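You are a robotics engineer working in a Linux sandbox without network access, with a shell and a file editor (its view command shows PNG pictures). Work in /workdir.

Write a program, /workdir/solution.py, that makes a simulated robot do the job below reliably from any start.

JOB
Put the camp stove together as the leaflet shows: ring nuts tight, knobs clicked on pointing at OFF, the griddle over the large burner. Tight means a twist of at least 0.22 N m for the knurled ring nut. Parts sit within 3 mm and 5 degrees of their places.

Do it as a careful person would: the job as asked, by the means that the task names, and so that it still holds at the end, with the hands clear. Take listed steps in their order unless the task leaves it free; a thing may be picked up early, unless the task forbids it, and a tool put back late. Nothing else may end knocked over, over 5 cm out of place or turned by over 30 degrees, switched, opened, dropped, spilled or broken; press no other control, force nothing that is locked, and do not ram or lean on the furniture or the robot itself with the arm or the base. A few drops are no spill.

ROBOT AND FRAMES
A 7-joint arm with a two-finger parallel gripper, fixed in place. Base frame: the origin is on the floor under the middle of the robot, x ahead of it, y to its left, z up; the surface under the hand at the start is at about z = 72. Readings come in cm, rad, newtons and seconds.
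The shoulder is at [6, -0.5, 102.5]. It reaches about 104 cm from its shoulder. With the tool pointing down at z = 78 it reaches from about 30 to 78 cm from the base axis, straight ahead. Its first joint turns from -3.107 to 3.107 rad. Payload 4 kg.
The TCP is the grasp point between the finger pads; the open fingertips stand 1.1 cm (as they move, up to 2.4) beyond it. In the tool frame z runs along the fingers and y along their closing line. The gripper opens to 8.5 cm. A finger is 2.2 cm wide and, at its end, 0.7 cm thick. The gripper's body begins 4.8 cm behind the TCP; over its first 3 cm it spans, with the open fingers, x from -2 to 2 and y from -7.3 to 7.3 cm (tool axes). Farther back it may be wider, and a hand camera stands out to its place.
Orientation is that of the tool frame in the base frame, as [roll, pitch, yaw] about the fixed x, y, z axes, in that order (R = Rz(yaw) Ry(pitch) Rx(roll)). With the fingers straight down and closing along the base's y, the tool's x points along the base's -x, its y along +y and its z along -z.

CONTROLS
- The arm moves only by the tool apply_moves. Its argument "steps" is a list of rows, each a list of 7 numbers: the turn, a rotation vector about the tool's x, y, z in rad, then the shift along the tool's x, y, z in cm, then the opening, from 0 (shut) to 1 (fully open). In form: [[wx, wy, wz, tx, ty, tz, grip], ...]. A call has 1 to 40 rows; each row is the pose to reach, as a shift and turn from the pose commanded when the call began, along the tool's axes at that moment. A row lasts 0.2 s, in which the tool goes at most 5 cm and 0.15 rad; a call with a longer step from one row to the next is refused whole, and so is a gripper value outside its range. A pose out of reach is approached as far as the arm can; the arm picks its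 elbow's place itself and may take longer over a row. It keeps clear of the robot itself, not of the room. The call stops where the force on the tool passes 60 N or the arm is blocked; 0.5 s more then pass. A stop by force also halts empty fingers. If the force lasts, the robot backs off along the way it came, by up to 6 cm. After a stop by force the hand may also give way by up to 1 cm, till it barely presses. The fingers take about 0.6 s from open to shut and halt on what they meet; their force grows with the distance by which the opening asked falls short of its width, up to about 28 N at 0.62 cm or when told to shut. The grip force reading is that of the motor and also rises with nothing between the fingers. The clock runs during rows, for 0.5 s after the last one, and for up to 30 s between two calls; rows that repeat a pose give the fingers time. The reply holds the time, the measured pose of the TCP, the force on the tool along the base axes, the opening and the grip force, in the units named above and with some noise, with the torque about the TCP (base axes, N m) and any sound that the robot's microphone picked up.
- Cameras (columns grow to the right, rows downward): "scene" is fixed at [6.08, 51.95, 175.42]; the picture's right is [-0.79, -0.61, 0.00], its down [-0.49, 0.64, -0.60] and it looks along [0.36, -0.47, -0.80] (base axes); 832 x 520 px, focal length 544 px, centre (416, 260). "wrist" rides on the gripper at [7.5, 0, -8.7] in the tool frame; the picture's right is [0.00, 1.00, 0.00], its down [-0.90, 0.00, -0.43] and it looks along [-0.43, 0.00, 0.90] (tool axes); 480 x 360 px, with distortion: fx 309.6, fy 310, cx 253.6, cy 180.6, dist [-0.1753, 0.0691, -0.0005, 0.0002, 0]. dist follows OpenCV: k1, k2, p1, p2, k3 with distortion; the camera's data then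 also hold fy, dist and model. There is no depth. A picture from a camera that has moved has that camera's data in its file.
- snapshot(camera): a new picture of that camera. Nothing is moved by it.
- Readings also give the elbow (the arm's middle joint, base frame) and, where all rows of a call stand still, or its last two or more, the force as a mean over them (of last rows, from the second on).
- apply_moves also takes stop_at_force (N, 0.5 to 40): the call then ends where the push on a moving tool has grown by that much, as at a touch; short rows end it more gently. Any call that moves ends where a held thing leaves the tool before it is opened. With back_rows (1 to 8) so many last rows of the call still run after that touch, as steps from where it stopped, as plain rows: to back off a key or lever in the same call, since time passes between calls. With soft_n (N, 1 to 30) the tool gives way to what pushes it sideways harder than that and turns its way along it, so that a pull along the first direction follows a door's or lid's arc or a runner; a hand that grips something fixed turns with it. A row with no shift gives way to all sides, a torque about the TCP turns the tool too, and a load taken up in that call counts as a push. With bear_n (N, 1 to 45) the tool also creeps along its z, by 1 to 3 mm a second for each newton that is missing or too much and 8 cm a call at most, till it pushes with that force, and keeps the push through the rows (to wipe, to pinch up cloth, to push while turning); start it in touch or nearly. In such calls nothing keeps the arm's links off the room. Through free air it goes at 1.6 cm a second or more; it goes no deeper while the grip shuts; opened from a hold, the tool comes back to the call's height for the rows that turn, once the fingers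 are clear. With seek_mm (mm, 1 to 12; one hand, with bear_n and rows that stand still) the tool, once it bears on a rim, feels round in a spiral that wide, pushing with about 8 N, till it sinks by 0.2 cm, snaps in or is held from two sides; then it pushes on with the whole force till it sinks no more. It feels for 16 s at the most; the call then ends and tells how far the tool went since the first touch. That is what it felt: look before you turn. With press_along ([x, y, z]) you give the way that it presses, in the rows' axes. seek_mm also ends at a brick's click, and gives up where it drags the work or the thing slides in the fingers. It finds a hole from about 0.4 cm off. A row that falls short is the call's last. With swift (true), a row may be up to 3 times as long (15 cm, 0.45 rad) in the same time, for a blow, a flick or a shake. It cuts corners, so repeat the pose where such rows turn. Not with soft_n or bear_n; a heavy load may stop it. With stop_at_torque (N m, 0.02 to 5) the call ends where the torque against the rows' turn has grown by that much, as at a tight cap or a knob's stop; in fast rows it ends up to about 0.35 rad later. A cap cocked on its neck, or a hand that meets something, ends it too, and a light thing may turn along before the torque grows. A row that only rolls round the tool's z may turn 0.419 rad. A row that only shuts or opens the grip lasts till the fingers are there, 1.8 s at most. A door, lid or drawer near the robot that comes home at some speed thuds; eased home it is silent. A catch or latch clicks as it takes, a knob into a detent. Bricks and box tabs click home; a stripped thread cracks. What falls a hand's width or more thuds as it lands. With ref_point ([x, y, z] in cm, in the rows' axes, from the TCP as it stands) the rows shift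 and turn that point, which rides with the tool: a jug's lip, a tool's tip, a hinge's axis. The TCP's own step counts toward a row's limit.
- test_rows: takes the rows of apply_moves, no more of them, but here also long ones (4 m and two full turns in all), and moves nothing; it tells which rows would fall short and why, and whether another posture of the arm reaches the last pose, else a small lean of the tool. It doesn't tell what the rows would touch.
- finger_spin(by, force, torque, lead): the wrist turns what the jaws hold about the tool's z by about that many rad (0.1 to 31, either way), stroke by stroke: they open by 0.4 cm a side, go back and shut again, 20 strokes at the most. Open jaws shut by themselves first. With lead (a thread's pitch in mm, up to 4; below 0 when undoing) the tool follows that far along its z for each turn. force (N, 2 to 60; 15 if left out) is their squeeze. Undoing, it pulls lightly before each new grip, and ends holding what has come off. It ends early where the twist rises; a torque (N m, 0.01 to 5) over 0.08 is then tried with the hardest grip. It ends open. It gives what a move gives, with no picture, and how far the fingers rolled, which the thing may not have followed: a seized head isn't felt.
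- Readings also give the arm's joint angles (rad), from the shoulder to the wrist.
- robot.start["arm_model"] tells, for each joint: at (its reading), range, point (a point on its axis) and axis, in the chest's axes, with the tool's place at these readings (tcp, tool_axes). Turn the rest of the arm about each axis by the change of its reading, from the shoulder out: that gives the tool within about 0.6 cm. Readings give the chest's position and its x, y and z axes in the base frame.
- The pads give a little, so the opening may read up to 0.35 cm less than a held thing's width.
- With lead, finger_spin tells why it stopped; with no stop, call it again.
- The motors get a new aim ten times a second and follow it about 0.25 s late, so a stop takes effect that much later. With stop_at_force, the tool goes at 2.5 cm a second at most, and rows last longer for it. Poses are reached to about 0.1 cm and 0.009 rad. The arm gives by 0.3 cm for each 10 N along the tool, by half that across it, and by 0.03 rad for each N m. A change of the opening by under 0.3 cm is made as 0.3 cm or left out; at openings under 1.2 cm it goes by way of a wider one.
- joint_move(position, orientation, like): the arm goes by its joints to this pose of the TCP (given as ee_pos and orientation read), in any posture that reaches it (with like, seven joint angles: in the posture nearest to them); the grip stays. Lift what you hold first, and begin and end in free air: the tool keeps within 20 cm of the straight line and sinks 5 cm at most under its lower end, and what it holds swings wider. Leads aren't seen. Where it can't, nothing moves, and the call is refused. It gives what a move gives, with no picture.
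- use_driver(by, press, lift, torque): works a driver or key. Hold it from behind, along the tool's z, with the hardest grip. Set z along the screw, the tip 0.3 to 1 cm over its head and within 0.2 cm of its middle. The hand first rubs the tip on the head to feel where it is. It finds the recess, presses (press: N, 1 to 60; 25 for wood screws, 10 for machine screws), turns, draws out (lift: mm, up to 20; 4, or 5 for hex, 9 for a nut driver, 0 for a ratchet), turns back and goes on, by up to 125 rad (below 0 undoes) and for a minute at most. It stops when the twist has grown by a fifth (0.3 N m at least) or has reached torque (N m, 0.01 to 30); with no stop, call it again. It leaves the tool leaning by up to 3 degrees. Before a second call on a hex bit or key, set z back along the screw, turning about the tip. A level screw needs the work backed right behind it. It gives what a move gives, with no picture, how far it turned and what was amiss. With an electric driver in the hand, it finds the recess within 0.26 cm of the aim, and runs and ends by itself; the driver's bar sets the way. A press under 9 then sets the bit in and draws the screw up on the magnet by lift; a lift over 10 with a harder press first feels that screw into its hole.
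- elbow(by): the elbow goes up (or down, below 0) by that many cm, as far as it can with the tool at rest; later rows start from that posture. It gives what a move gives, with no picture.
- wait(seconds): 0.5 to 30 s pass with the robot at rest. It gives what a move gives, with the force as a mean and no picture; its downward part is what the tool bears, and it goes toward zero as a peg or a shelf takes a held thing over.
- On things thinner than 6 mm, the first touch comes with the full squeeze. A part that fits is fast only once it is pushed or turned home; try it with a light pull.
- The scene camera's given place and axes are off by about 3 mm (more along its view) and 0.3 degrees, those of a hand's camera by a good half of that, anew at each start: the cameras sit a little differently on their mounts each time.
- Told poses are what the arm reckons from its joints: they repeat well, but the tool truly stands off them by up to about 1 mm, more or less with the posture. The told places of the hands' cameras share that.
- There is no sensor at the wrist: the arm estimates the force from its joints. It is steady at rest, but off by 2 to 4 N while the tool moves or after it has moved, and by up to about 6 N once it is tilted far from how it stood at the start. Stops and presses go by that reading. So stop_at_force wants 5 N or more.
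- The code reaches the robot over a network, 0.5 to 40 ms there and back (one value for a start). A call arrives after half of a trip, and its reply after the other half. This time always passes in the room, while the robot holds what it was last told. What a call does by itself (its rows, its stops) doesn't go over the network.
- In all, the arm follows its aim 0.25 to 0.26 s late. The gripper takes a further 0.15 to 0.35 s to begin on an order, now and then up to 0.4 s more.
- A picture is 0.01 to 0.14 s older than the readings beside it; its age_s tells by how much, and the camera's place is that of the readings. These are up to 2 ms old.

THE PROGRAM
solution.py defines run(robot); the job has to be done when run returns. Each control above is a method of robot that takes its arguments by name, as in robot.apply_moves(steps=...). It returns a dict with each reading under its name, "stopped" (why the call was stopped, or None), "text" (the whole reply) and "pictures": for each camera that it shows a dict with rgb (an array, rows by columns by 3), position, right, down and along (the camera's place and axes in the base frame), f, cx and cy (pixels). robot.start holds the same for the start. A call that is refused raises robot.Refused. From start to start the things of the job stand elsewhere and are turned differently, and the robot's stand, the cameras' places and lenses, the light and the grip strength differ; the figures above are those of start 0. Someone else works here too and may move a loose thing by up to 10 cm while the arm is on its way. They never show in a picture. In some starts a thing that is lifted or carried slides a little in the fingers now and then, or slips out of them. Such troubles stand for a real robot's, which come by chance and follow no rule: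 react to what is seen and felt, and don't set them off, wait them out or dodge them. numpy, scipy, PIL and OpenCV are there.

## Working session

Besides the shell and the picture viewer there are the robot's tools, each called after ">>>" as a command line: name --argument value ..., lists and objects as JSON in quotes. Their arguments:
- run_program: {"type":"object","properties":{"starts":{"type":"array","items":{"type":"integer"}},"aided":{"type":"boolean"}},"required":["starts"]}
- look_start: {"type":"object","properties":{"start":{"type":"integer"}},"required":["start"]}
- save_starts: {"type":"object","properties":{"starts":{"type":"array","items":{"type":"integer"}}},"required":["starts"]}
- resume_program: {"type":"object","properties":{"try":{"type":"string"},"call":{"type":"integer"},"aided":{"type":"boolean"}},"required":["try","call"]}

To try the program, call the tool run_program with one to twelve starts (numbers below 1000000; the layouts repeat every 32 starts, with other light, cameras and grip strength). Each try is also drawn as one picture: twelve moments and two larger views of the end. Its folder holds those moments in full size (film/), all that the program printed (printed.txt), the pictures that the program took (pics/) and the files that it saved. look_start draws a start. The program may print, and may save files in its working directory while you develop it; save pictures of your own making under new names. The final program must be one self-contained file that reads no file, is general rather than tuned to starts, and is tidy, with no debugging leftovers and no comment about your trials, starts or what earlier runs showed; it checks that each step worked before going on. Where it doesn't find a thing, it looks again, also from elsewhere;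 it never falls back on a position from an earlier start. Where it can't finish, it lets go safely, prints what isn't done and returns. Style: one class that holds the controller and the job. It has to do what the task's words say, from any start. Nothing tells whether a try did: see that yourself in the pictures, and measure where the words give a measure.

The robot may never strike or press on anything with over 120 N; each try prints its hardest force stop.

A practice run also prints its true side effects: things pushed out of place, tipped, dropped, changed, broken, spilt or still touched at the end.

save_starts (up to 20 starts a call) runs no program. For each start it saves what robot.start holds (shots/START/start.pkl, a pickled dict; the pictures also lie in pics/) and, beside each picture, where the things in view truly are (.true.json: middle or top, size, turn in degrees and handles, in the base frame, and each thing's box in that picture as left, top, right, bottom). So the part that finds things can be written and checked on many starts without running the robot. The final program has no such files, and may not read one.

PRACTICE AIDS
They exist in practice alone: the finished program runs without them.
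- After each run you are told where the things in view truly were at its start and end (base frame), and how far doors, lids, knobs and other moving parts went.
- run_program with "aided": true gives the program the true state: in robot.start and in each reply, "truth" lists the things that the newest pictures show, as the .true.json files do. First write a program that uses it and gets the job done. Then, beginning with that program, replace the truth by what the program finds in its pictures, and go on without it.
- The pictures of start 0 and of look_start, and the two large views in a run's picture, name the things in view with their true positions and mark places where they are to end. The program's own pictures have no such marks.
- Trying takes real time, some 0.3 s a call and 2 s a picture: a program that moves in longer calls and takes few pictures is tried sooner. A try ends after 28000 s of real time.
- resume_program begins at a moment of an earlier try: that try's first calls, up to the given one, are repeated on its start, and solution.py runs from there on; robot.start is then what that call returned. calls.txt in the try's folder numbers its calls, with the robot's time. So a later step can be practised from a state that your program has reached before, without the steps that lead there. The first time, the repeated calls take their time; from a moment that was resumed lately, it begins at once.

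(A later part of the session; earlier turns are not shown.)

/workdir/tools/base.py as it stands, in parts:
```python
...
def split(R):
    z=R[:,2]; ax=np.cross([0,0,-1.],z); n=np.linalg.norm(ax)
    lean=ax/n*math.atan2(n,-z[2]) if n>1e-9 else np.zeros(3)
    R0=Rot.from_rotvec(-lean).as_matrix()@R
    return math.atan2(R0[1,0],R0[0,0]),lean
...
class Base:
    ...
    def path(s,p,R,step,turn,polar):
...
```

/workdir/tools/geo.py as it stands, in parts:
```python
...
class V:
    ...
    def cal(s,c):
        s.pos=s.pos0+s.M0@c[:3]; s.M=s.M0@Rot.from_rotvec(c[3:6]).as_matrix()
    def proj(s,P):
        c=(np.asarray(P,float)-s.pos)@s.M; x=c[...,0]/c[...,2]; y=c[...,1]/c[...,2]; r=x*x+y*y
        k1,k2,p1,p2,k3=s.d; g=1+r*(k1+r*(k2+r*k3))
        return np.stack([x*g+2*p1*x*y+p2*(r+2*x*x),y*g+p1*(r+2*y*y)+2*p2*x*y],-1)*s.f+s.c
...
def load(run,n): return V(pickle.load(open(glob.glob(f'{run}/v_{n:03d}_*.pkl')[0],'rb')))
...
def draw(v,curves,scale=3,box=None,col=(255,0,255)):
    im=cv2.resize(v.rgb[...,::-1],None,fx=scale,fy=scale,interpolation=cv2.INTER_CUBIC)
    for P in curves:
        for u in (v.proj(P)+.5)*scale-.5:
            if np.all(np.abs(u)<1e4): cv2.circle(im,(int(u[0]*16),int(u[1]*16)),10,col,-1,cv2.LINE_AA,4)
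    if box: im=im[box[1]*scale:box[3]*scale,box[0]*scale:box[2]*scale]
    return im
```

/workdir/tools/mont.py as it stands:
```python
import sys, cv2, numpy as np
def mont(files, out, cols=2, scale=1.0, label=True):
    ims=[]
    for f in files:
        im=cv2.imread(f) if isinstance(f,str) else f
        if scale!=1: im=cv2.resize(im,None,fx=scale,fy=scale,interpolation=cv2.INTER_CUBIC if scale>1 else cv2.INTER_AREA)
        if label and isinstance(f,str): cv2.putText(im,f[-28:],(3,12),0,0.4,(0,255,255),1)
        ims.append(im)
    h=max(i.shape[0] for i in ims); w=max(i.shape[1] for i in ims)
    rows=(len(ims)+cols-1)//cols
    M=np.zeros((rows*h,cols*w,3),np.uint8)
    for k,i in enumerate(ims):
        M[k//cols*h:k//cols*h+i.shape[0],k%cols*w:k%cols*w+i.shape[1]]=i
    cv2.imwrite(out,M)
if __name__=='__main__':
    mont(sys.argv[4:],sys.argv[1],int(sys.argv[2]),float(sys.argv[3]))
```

View /workdir/tmp/a.png

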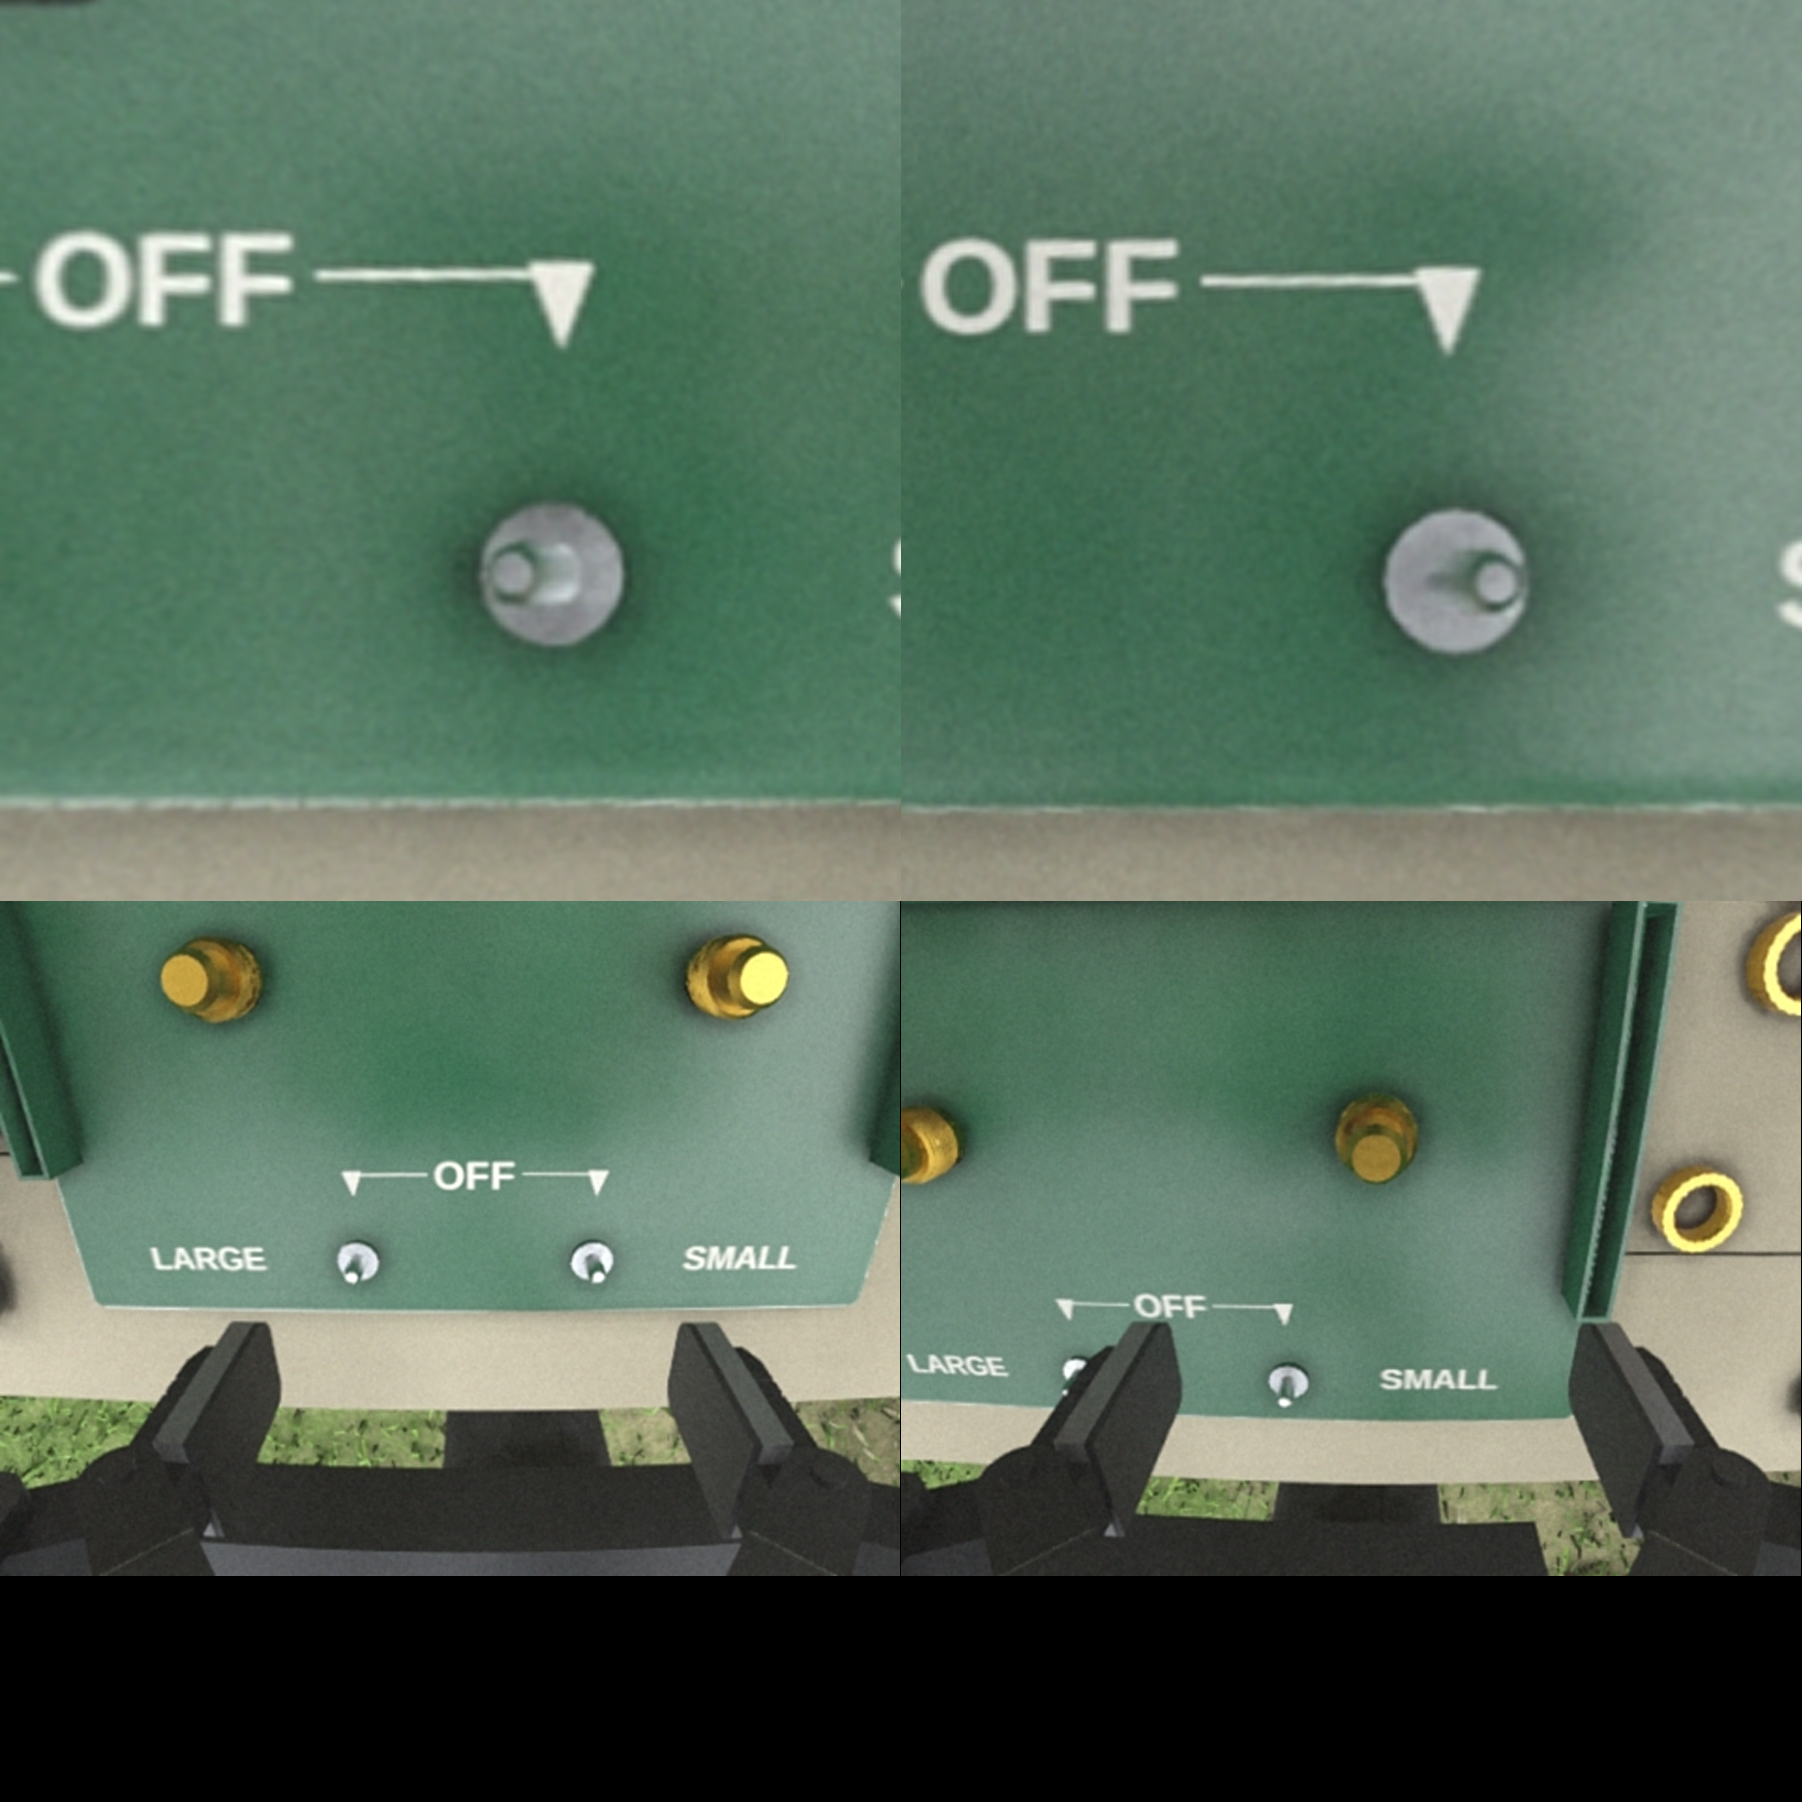

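```bash
cd /workdir && cat >> tools/geo.py <<'EOF'

def ring(c,r,n=40,a0=0,a1=2*np.pi):
    "points and outward directions"
    a=a0+(np.arange(n)+.5)*(a1-a0)/n; d=np.c_[np.cos(a),np.sin(a),0*a]
    return np.array(c)+r*d, np.c_[-d[:,1],d[:,0],0*a]
def seg(A,B,n=8,m=.15):
    A=np.array(A,float);B=np.array(B,float); t=np.linspace(m,1-m,n)[:,None]
    return A+(B-A)*t, np.tile((B-A)/np.linalg.norm(B-A),(n,1))
def fingers(width):
    m=np.zeros((360,480),np.uint8)
    return m
def find_edges(v,P,T,reach=3,w=None):
    if not hasattr(v,'sm'): v.sm=cv2.GaussianBlur(v.rgb.astype(np.float32),(0,0),.7)
    uv=v.proj(P); t=v.proj(P+.01*T)-uv; t/=np.linalg.norm(t,axis=1)[:,None]; n=np.c_[t[:,1],-t[:,0]]
    s=np.arange(-reach-.5,reach+.75,.25)
    prof=0
    for o in (-1,0,1):
        q=(uv[:,None]+s[None,:,None]*n[:,None]+o*t[:,None]).astype(np.float32)
        prof=prof+cv2.remap(v.sm,q[...,0],q[...,1],cv2.INTER_CUBIC)/3
    g=prof[:,4:]-prof[:,:-4]; s=s[2:-2]
    sc=np.linalg.norm(g,axis=2) if w is None else np.einsum('nsc,nc->ns',g,np.broadcast_to(w,(len(P),3)))
    k=np.clip(sc.argmax(1),1,len(s)-2); i=np.arange(len(P))
    a,b,c=sc[i,k-1],sc[i,k],sc[i,k+1]
    d=s[k]+.25*np.clip(.5*(a-c)/np.minimum(a-2*b+c,-1e-6),-1,1)
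    ok=(b>=a)&(b>=c)&(b>6)&(uv[:,0]>4)&(uv[:,0]<v.rgb.shape[1]-5)&(uv[:,1]>4)&(uv[:,1]<v.rgb.shape[0]-5)
    return uv+d[:,None]*n,n,ok,b
EOF
cat > tools/cal1.py <<'EOF'
import sys; sys.path.insert(0,'tools')
from geo import *
from mont import mont
np.set_printoptions(precision=3,suppress=True,linewidth=150)
vs=[load('runs/006_start3',n) for n in range(1,21)]
vo=[load('runs/005_start3',n) for n in range(18,23)]
names='x y yaw px py pz pr sx sy wz wr sz sr deck ty0 ty1 tw'.split()
g0=dict(x=44.0,y=4.93,yaw=-np.pi/2,px=7.25,py=1.5,pz=79.8,pr=.62,sx=4,sy=-7.7,wz=77.45,wr=.72,sz=78.5,sr=.2,deck=77.2,ty0=-5.5,ty1=-4.6,tw=.35)
def model(g):
    parts=[]
    for s in (-1,1):
        parts.append((*ring((s*g['px'],g['py'],g['pz']),g['pr'],24),(1,0,0)))
        parts.append((*ring((s*g['sx'],g['sy'],g['wz']),g['wr'],24),(1,0,0)))
        parts.append((*ring((s*g['sx'],g['sy'],g['sz']),g['sr'],8),(1,0,0)))
        A=(s*g['sx'],g['ty0'],g['deck']);B=(s*g['sx']+g['tw'],g['ty1'],g['deck']);C=(s*g['sx']-g['tw'],g['ty1'],g['deck'])
        for a,b in ((A,B),(B,C),(C,A)): parts.append((*seg(a,b,6,.25),(1,0,0)))
    P=np.vstack([p[0] for p in parts]);T=np.vstack([p[1] for p in parts]);W=np.vstack([np.tile(p[2],(len(p[0]),1)) for p in parts])
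    R=Rot.from_euler('z',g['yaw']).as_matrix()
    return P@R.T+[g['x'],g['y'],0],T@R.T,W
x=np.r_[[g0[k] for k in names],np.zeros(6)]
allv=vs+vo
for it,reach in enumerate((4,3,2,1.5,1.5,1.5)):
    g=dict(zip(names,x)); P,T,W=model(g); obs=[]
    for v in allv:
        v.cal(x[-6:]); q,n,ok,b=find_edges(v,P,T,reach,W); ok&=(b>12)
        uv=v.proj(P); ok&=~((uv[:,1]>220)&(np.abs(uv[:,0]-254)>85))
        obs.append((q[ok],n[ok],ok))
    def res(x,split=False):
        P,T,W=model(dict(zip(names,x))); out=[]
        for v,(q,n,ok) in zip(allv,obs):
            v.cal(x[-6:]); out.append(((v.proj(P[ok])-q)*n).sum(1))
        return out if split else np.concatenate(out+[[(x[5]-79.9)*300]])
    r=least_squares(res,x,loss='cauchy',f_scale=.4); x=r.x
    print(it,np.median(np.abs(r.fun)),len(r.fun))
print({k:round(float(a),3) for k,a in zip(names,x)},x[-6:])
print([round(float(np.median(np.abs(o))),2) for o in res(x,True)])
np.save('tmp/cal3.npy',x[-6:])
P,T,W=model(dict(zip(names,x)))
# per view offset of the stove
for v,(q,n,ok) in zip(allv,obs):
    r=least_squares(lambda d:((v.proj(P[ok]+np.r_[d,0])-q)*n).sum(1),np.zeros(2),loss='cauchy',f_scale=.4)
    print(v.rec['name'],v.rec['p'],r.x*10,np.median(np.abs(r.fun)).round(2),ok.sum())
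mont([draw(v,[P],2) for v in (vs[4],vs[16],vo[1],vo[3])],'tmp/a.png',2)
EOF
python3 tools/cal1.py
```

```text
0 0.1888601273294067 2793
1 0.18171832853367537 2799
2 0.18275576971368673 2792
3 0.18075281194715842 2790
4 0.18178741192837705 2787
5 0.1787553258321296 2788
{'x': -1514.116, 'y': 4.725, 'yaw': -1.571, 'px': 7.189, 'py': 1559.557, 'pz': 79.995, 'pr': 0.602, 'sx': 3.994, 'sy': 1550.358, 'wz': 77.393, 'wr': 0.702, 'sz': 78.487, 'sr': 0.173, 'deck': 77.118, 'ty0': 1552.561, 'ty1': 1553.519, 'tw': 0.344} [ 0.118  0.064 -0.045  0.001 -0.006 -0.001]
[0.2, 0.12, 0.3, 0.65, 0.15, 0.18, 0.19, 0.12, 0.12, 0.16, 0.27, 0.11, 0.18, 0.19, 0.19, 0.13, 0.19, 0.17, 0.21, 0.26, 0.19, 0.2, 0.35, 0.17, 0.12]
cal [43.56  6.56 85.99] [-0.016  0.165] 0.1 134
cal [41.04  4.99 97.01] [-0.088 -0.148] 0.11 146
cal [40.94  7.93 86.05] [0.267 0.02 ] 0.12 122
cal [41.02  4.99 96.97] [-0.862 -0.275] 0.1 144
cal [37.95  5.02 85.97] [0.096 0.08 ] 0.09 144
cal [41.05  5.02 96.92] [-0.226  0.032] 0.09 148
cal [41.    1.96 86.02] [ 0.131 -0.107] 0.07 122
cal [40.96  5.06 96.9 ] [-0.001 -0.026] 0.12 147
cal [43.54  3.52 85.96] [ 0.071 -0.012] 0.09 134
cal [41.    5.03 96.99] [-0.112 -0.121] 0.13 146
post [45.49  0.85 85.04] [0.23  0.079] 0.11 98
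post [42.43 -2.17 85.  ] [-0.084  0.041] 0.07 88
post [45.56 -5.12 85.  ] [0.123 0.07 ] 0.08 71
post [45.42 15.23 84.95] [ 0.006 -0.14 ] 0.08 72
post [42.53 12.18 85.02] [ 0.146 -0.051] 0.08 85
post [45.49  9.27 85.01] [-0.084  0.002] 0.09 102
spindle [36.23  4.03 81.92] [-0.142  0.034] 0.12 103
spindle [33.27  0.97 81.99] [-0.05   0.105] 0.12 90
spindle [36.32 -2.   82.05] [-0.154 -0.027] 0.1 54
spindle_obl [35.51 -0.5  87.64] [-0.199 -0.279] 0.12 116
post_top [46.75  2.09 81.87] [0.019 0.124] 0.07 71
post_obl [46.35 -4.38 82.7 ] [ 0.202 -0.004] 0.15 87
spindle_top [37.58  7.98 81.86] [-0.026 -0.282] 0.11 114
spindle_obl [38.34  1.57 82.63] [-0.067  0.113] 0.13 108
body_top [41.57  4.57 97.91] [-0.05  -0.116] 0.12 141
```

```bash
cd /workdir && cat > tools/meas1.py <<'EOF'
import sys; sys.path.insert(0,'tools')
from geo import *
from mont import mont
np.set_printoptions(precision=2,suppress=True,linewidth=150)
cal=np.load('tmp/cal3.npy')
def L(run,n):
    v=load(run,n); v.cal(cal); return v
R='runs/005_start3'
# part: views, centre, circles (r,z,near-only)
parts={'nut':((1,2),(41.4,-15.3),[(1.68,1.1,0),(1.17,1.1,0),(1.68,0,1),(1.05,.95,2)]),
'lring':((3,4),(41.4,-26.4),[(2.6,1.5,0),(1.95,1.5,0),(2.6,.5,1),(1.75,1.3,2)]),
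'stop':((5,6),(31.1,-25.7),[(2.0,1.1,0),(2.0,.5,1)]),
'lcup':((7,8),(33.8,-38.1),[(2.6,2.5,0),(2.35,2.5,0),(2.6,1.7,1),(1.4,0,1),(2.15,1.8,2)]),
'knob':((9,10),(44.3,-40.9),[(1.3,2.15,0),(1.6,0,1)]),
'scup':((11,12),(51.1,-38),[(1.9,2.5,0),(1.65,2.5,0),(1.9,1.7,1),(1.4,0,1),(1.45,1.8,2)]),
'sring':((13,14),(50.6,-30.7),[(1.9,1.5,0),(1.22,1.5,0),(1.9,.5,1),(1.3,0,1)]),
'bowl':((15,16),(60.6,-33.9),[(4.4,1.4,0),(4.18,1.4,0),(3.8,0,1),(1.17,.1,0),(3.6,.1,2)]),
'grid':((26,27),(44.6,28.4),[(5.7,.8,0),(5.7,0,1)]),
'sup':((28,29),(48.8,50.4),[(5.2,1.3,0),(4.5,1.3,0),(5.2,0,1),(4.5,0,2)]),
'ltop':((30,31),(32.8,30.7),[(2.7,1.1,0),(2.7,.5,1)])}
ims=[]
for k,(ns,c,cs) in parts.items():
    vs=[L(R,n) for n in ns]
    x=np.r_[c,np.array([a[:2] for a in cs]).ravel()]; x0=x.copy()
    def model(x,j):
        v=vs[j]; a=math.atan2(v.pos[1]-c[1],v.pos[0]-c[0]); out=[]
        for i,cc in enumerate(cs):
            if cc[2]==1 and j==0: continue
            rg=(0,2*np.pi) if cc[2]==0 or j==0 else (a-1.1,a+1.1) if cc[2]==1 else (a+np.pi-.8,a+np.pi+.8)
            if cc[2]==2 and j==0 and k in('sup',): continue
            out.append(ring((x[0],x[1],72+x[3+2*i]),x[2+2*i],50,*rg))
        return np.vstack([o[0] for o in out]),np.vstack([o[1] for o in out])
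    for reach in (3,2,2,1.5,1.5):
        obs=[find_edges(vs[j],*model(x,j),reach) for j in (0,1)]
        r=least_squares(lambda x:np.concatenate([((vs[j].proj(model(x,j)[0])-obs[j][0])*obs[j][1]).sum(1)[obs[j][2]] for j in (0,1)]+[(x-x0)[2:]*1.0]),x,loss='cauchy',f_scale=.4); x=r.x
    print(k,x[:2],x[2:].reshape(-1,2).tolist().__repr__()[:0],[tuple(np.round(a,2).tolist()) for a in x[2:].reshape(-1,2)])
    u=vs[1].proj(np.r_[x[:2],73]).astype(int); h=55 if k not in('bowl','grid','sup') else 110
    im=draw(vs[1],[model(x,1)[0]],440//h//1 if h==55 else 4,(u[0]-h,max(0,u[1]-h*3//4),u[0]+h,u[1]+h*3//4))
    ims.append(cv2.resize(im[::-1,::-1].copy(),(660,495),interpolation=cv2.INTER_AREA))
mont(ims,'tmp/a.png',3)
EOF
python3 tools/meas1.py
```

```text
nut [ 41.22 -15.36]  [(1.7, 1.23), (1.27, 1.24), (1.66, 0.1), (1.05, 1.13)]
lring [ 41.25 -26.43]  [(2.6, 1.59), (1.94, 1.61), (2.56, 0.67), (1.63, 1.45)]
stop [ 30.98 -25.73]  [(2.0, 1.25), (2.16, 0.46)]
lcup [ 33.7  -38.14]  [(2.59, 2.63), (2.34, 2.64), (2.59, 1.82), (1.45, 0.16), (2.17, 1.83)]
knob [ 44.14 -40.84]  [(1.39, 2.14), (1.57, 0.12)]
scup [ 51.   -37.98]  [(1.9, 2.57), (1.65, 2.58), (1.89, 1.76), (1.41, 0.05), (1.47, 1.78)]
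sring [ 50.41 -30.69]  [(1.9, 1.59), (1.24, 1.59), (1.9, 0.68), (1.9, 0.68)]
bowl [ 60.44 -33.92]  [(4.39, 1.48), (4.13, 1.48), (3.85, 0.11), (1.16, 0.38), (3.59, 0.38)]
grid [44.5  28.34]  [(5.69, 1.13), (5.71, 0.15)]
sup [48.71 50.25]  [(5.2, 1.66), (4.47, 1.65), (5.2, 0.06), (4.46, 0.19)]
ltop [32.66 30.65]  [(2.7, 1.28), (2.49, 0.05)]
```

View /workdir/tmp/a.png

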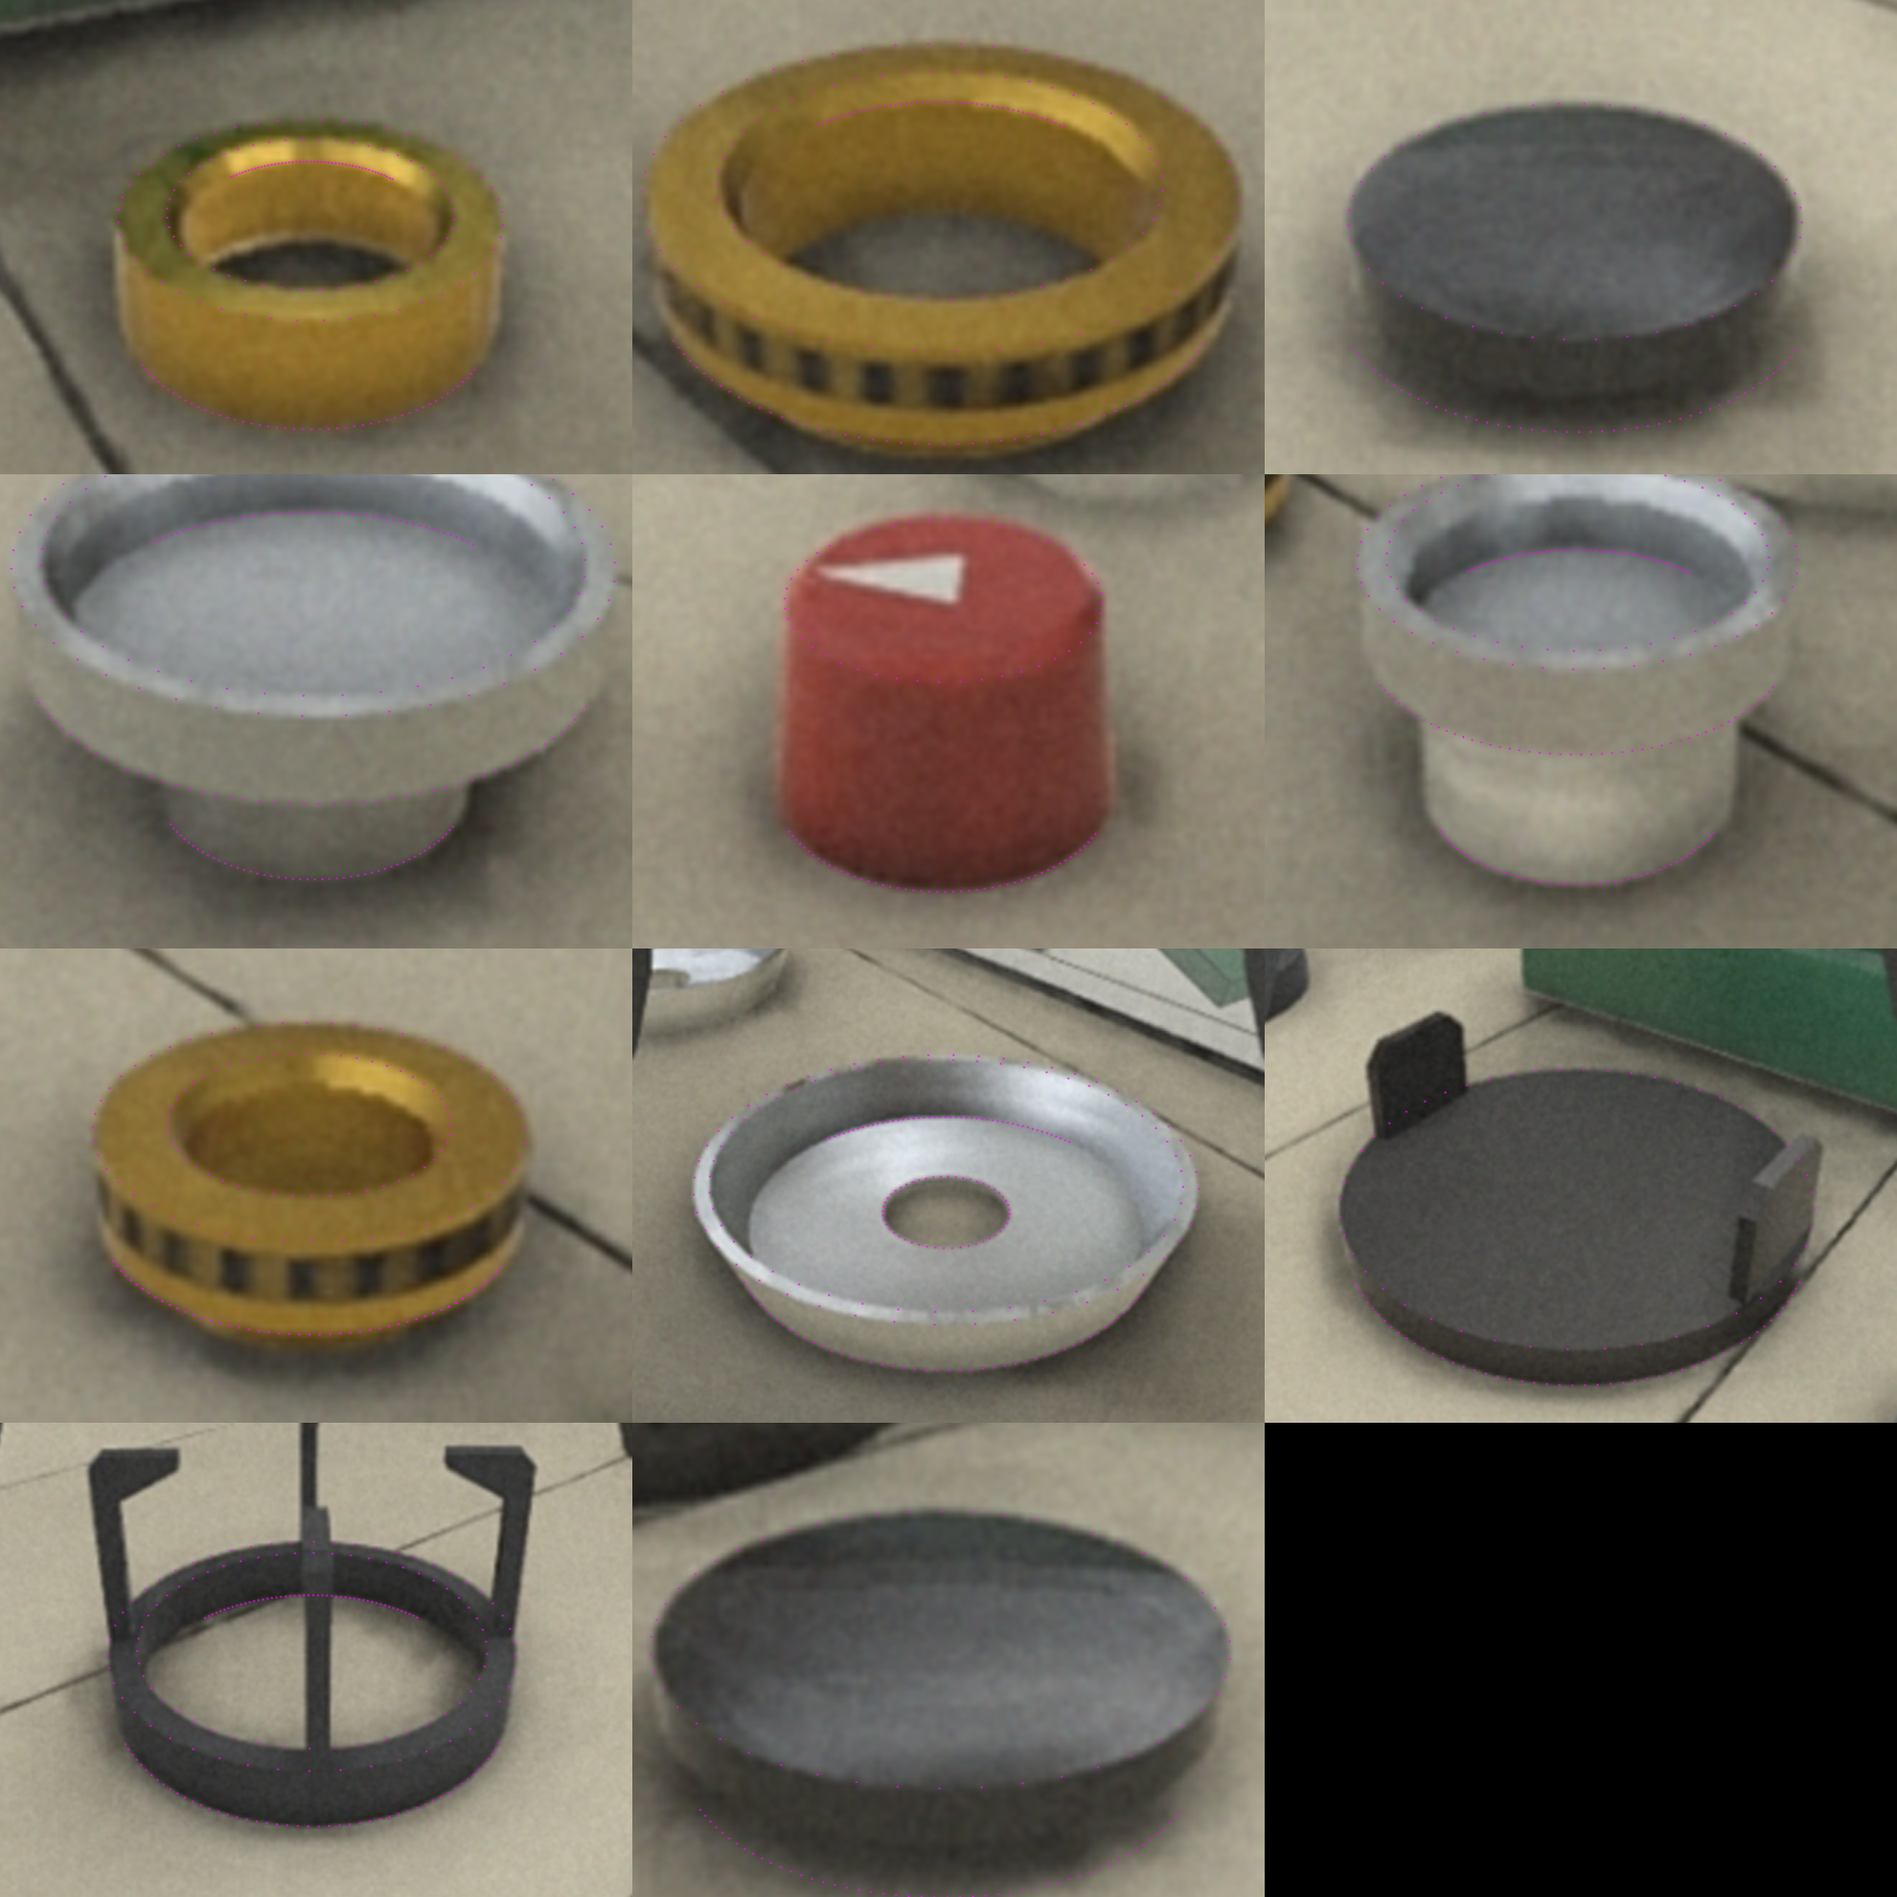

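```bash
cd /workdir && cat >> tools/geo.py <<'EOF'
def plane(v,O,U,W,ur,wr,res=.02,grid=1.):
    us=np.arange(ur[0],ur[1],res); ws=np.arange(wr[1],wr[0],-res)
    X,Y=np.meshgrid(us,ws); P=np.array(O,float)+X[...,None]*np.array(U,float)+Y[...,None]*np.array(W,float)
    uv=v.proj(P).astype(np.float32)
    im=np.ascontiguousarray(cv2.remap(v.rgb,uv[...,0],uv[...,1],cv2.INTER_CUBIC)[...,::-1])
    for u in np.arange(math.ceil(ur[0]/grid),ur[1]/grid)*grid:
        for w in np.arange(math.ceil(wr[0]/grid),wr[1]/grid)*grid:
            cv2.drawMarker(im,(round((u-ur[0])/res),round((wr[1]-w)/res)),(255,0,255),0,7,1)
        cv2.putText(im,f'{u:g}',(round((u-ur[0])/res)-5,10),0,.4,(0,255,255))
    for w in np.arange(math.ceil(wr[0]/grid),wr[1]/grid)*grid: cv2.putText(im,f'{w:g}',(0,round((wr[1]-w)/res)+4),0,.4,(0,255,255))
    return im
EOF
cat > tools/meas2.py <<'EOF'
import sys; sys.path.insert(0,'tools')
from geo import *
from mont import mont
cal=np.load('tmp/cal3.npy')
def L(run,n):
    v=load(run,n); v.cal(cal); return v
R='runs/005_start3'
a=math.radians(7+45)
d=np.array([math.cos(a),math.sin(a),0]); e=np.array([-d[1],d[0],0]); Z=np.array([0,0,1.])
ims=[plane(L(R,29),np.array((48.71,50.25,72.1))+e*.2,d,Z,(-6,6),(-1,7.5)),plane(L(R,28),(48.71,50.25,78.7),d,e,(-6,6),(-2.5,6))]
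a=math.radians(-88)
d=np.array([math.cos(a),math.sin(a),0]); e=np.array([-d[1],d[0],0])
ims+=[plane(L(R,26),(44.5,28.34,75.7),e,d,(-6.5,6.5),(-4,4)),plane(L(R,27),np.array((44.5,28.34,72.1))+e*5.0,d,Z,(-4,4),(-1,5))]
mont(ims,'tmp/a.png',2)
O=np.array((43.95,4.92,77.1)); X=np.array([0,-1.,0]); Y=np.array([1.,0,0])
R6='runs/006_start3'
ims=[plane(L(R6,5),O,X,Y,(-16,16),(-11,-3),.0165,.5*2),plane(L(R,18),O+[0,0,1.8],X,Y,(0,16),(-5.5,10.5),.0165)]
ims=[ims[0],np.hstack([plane(L(R,23),O+[0,0,1.8],X,Y,(-16,0),(-5.5,10.5),.0165),ims[1]])]
cv2.imwrite('tmp/b.png',np.vstack(ims))
EOF
python3 tools/meas2.py
```

```text
(no output)
```

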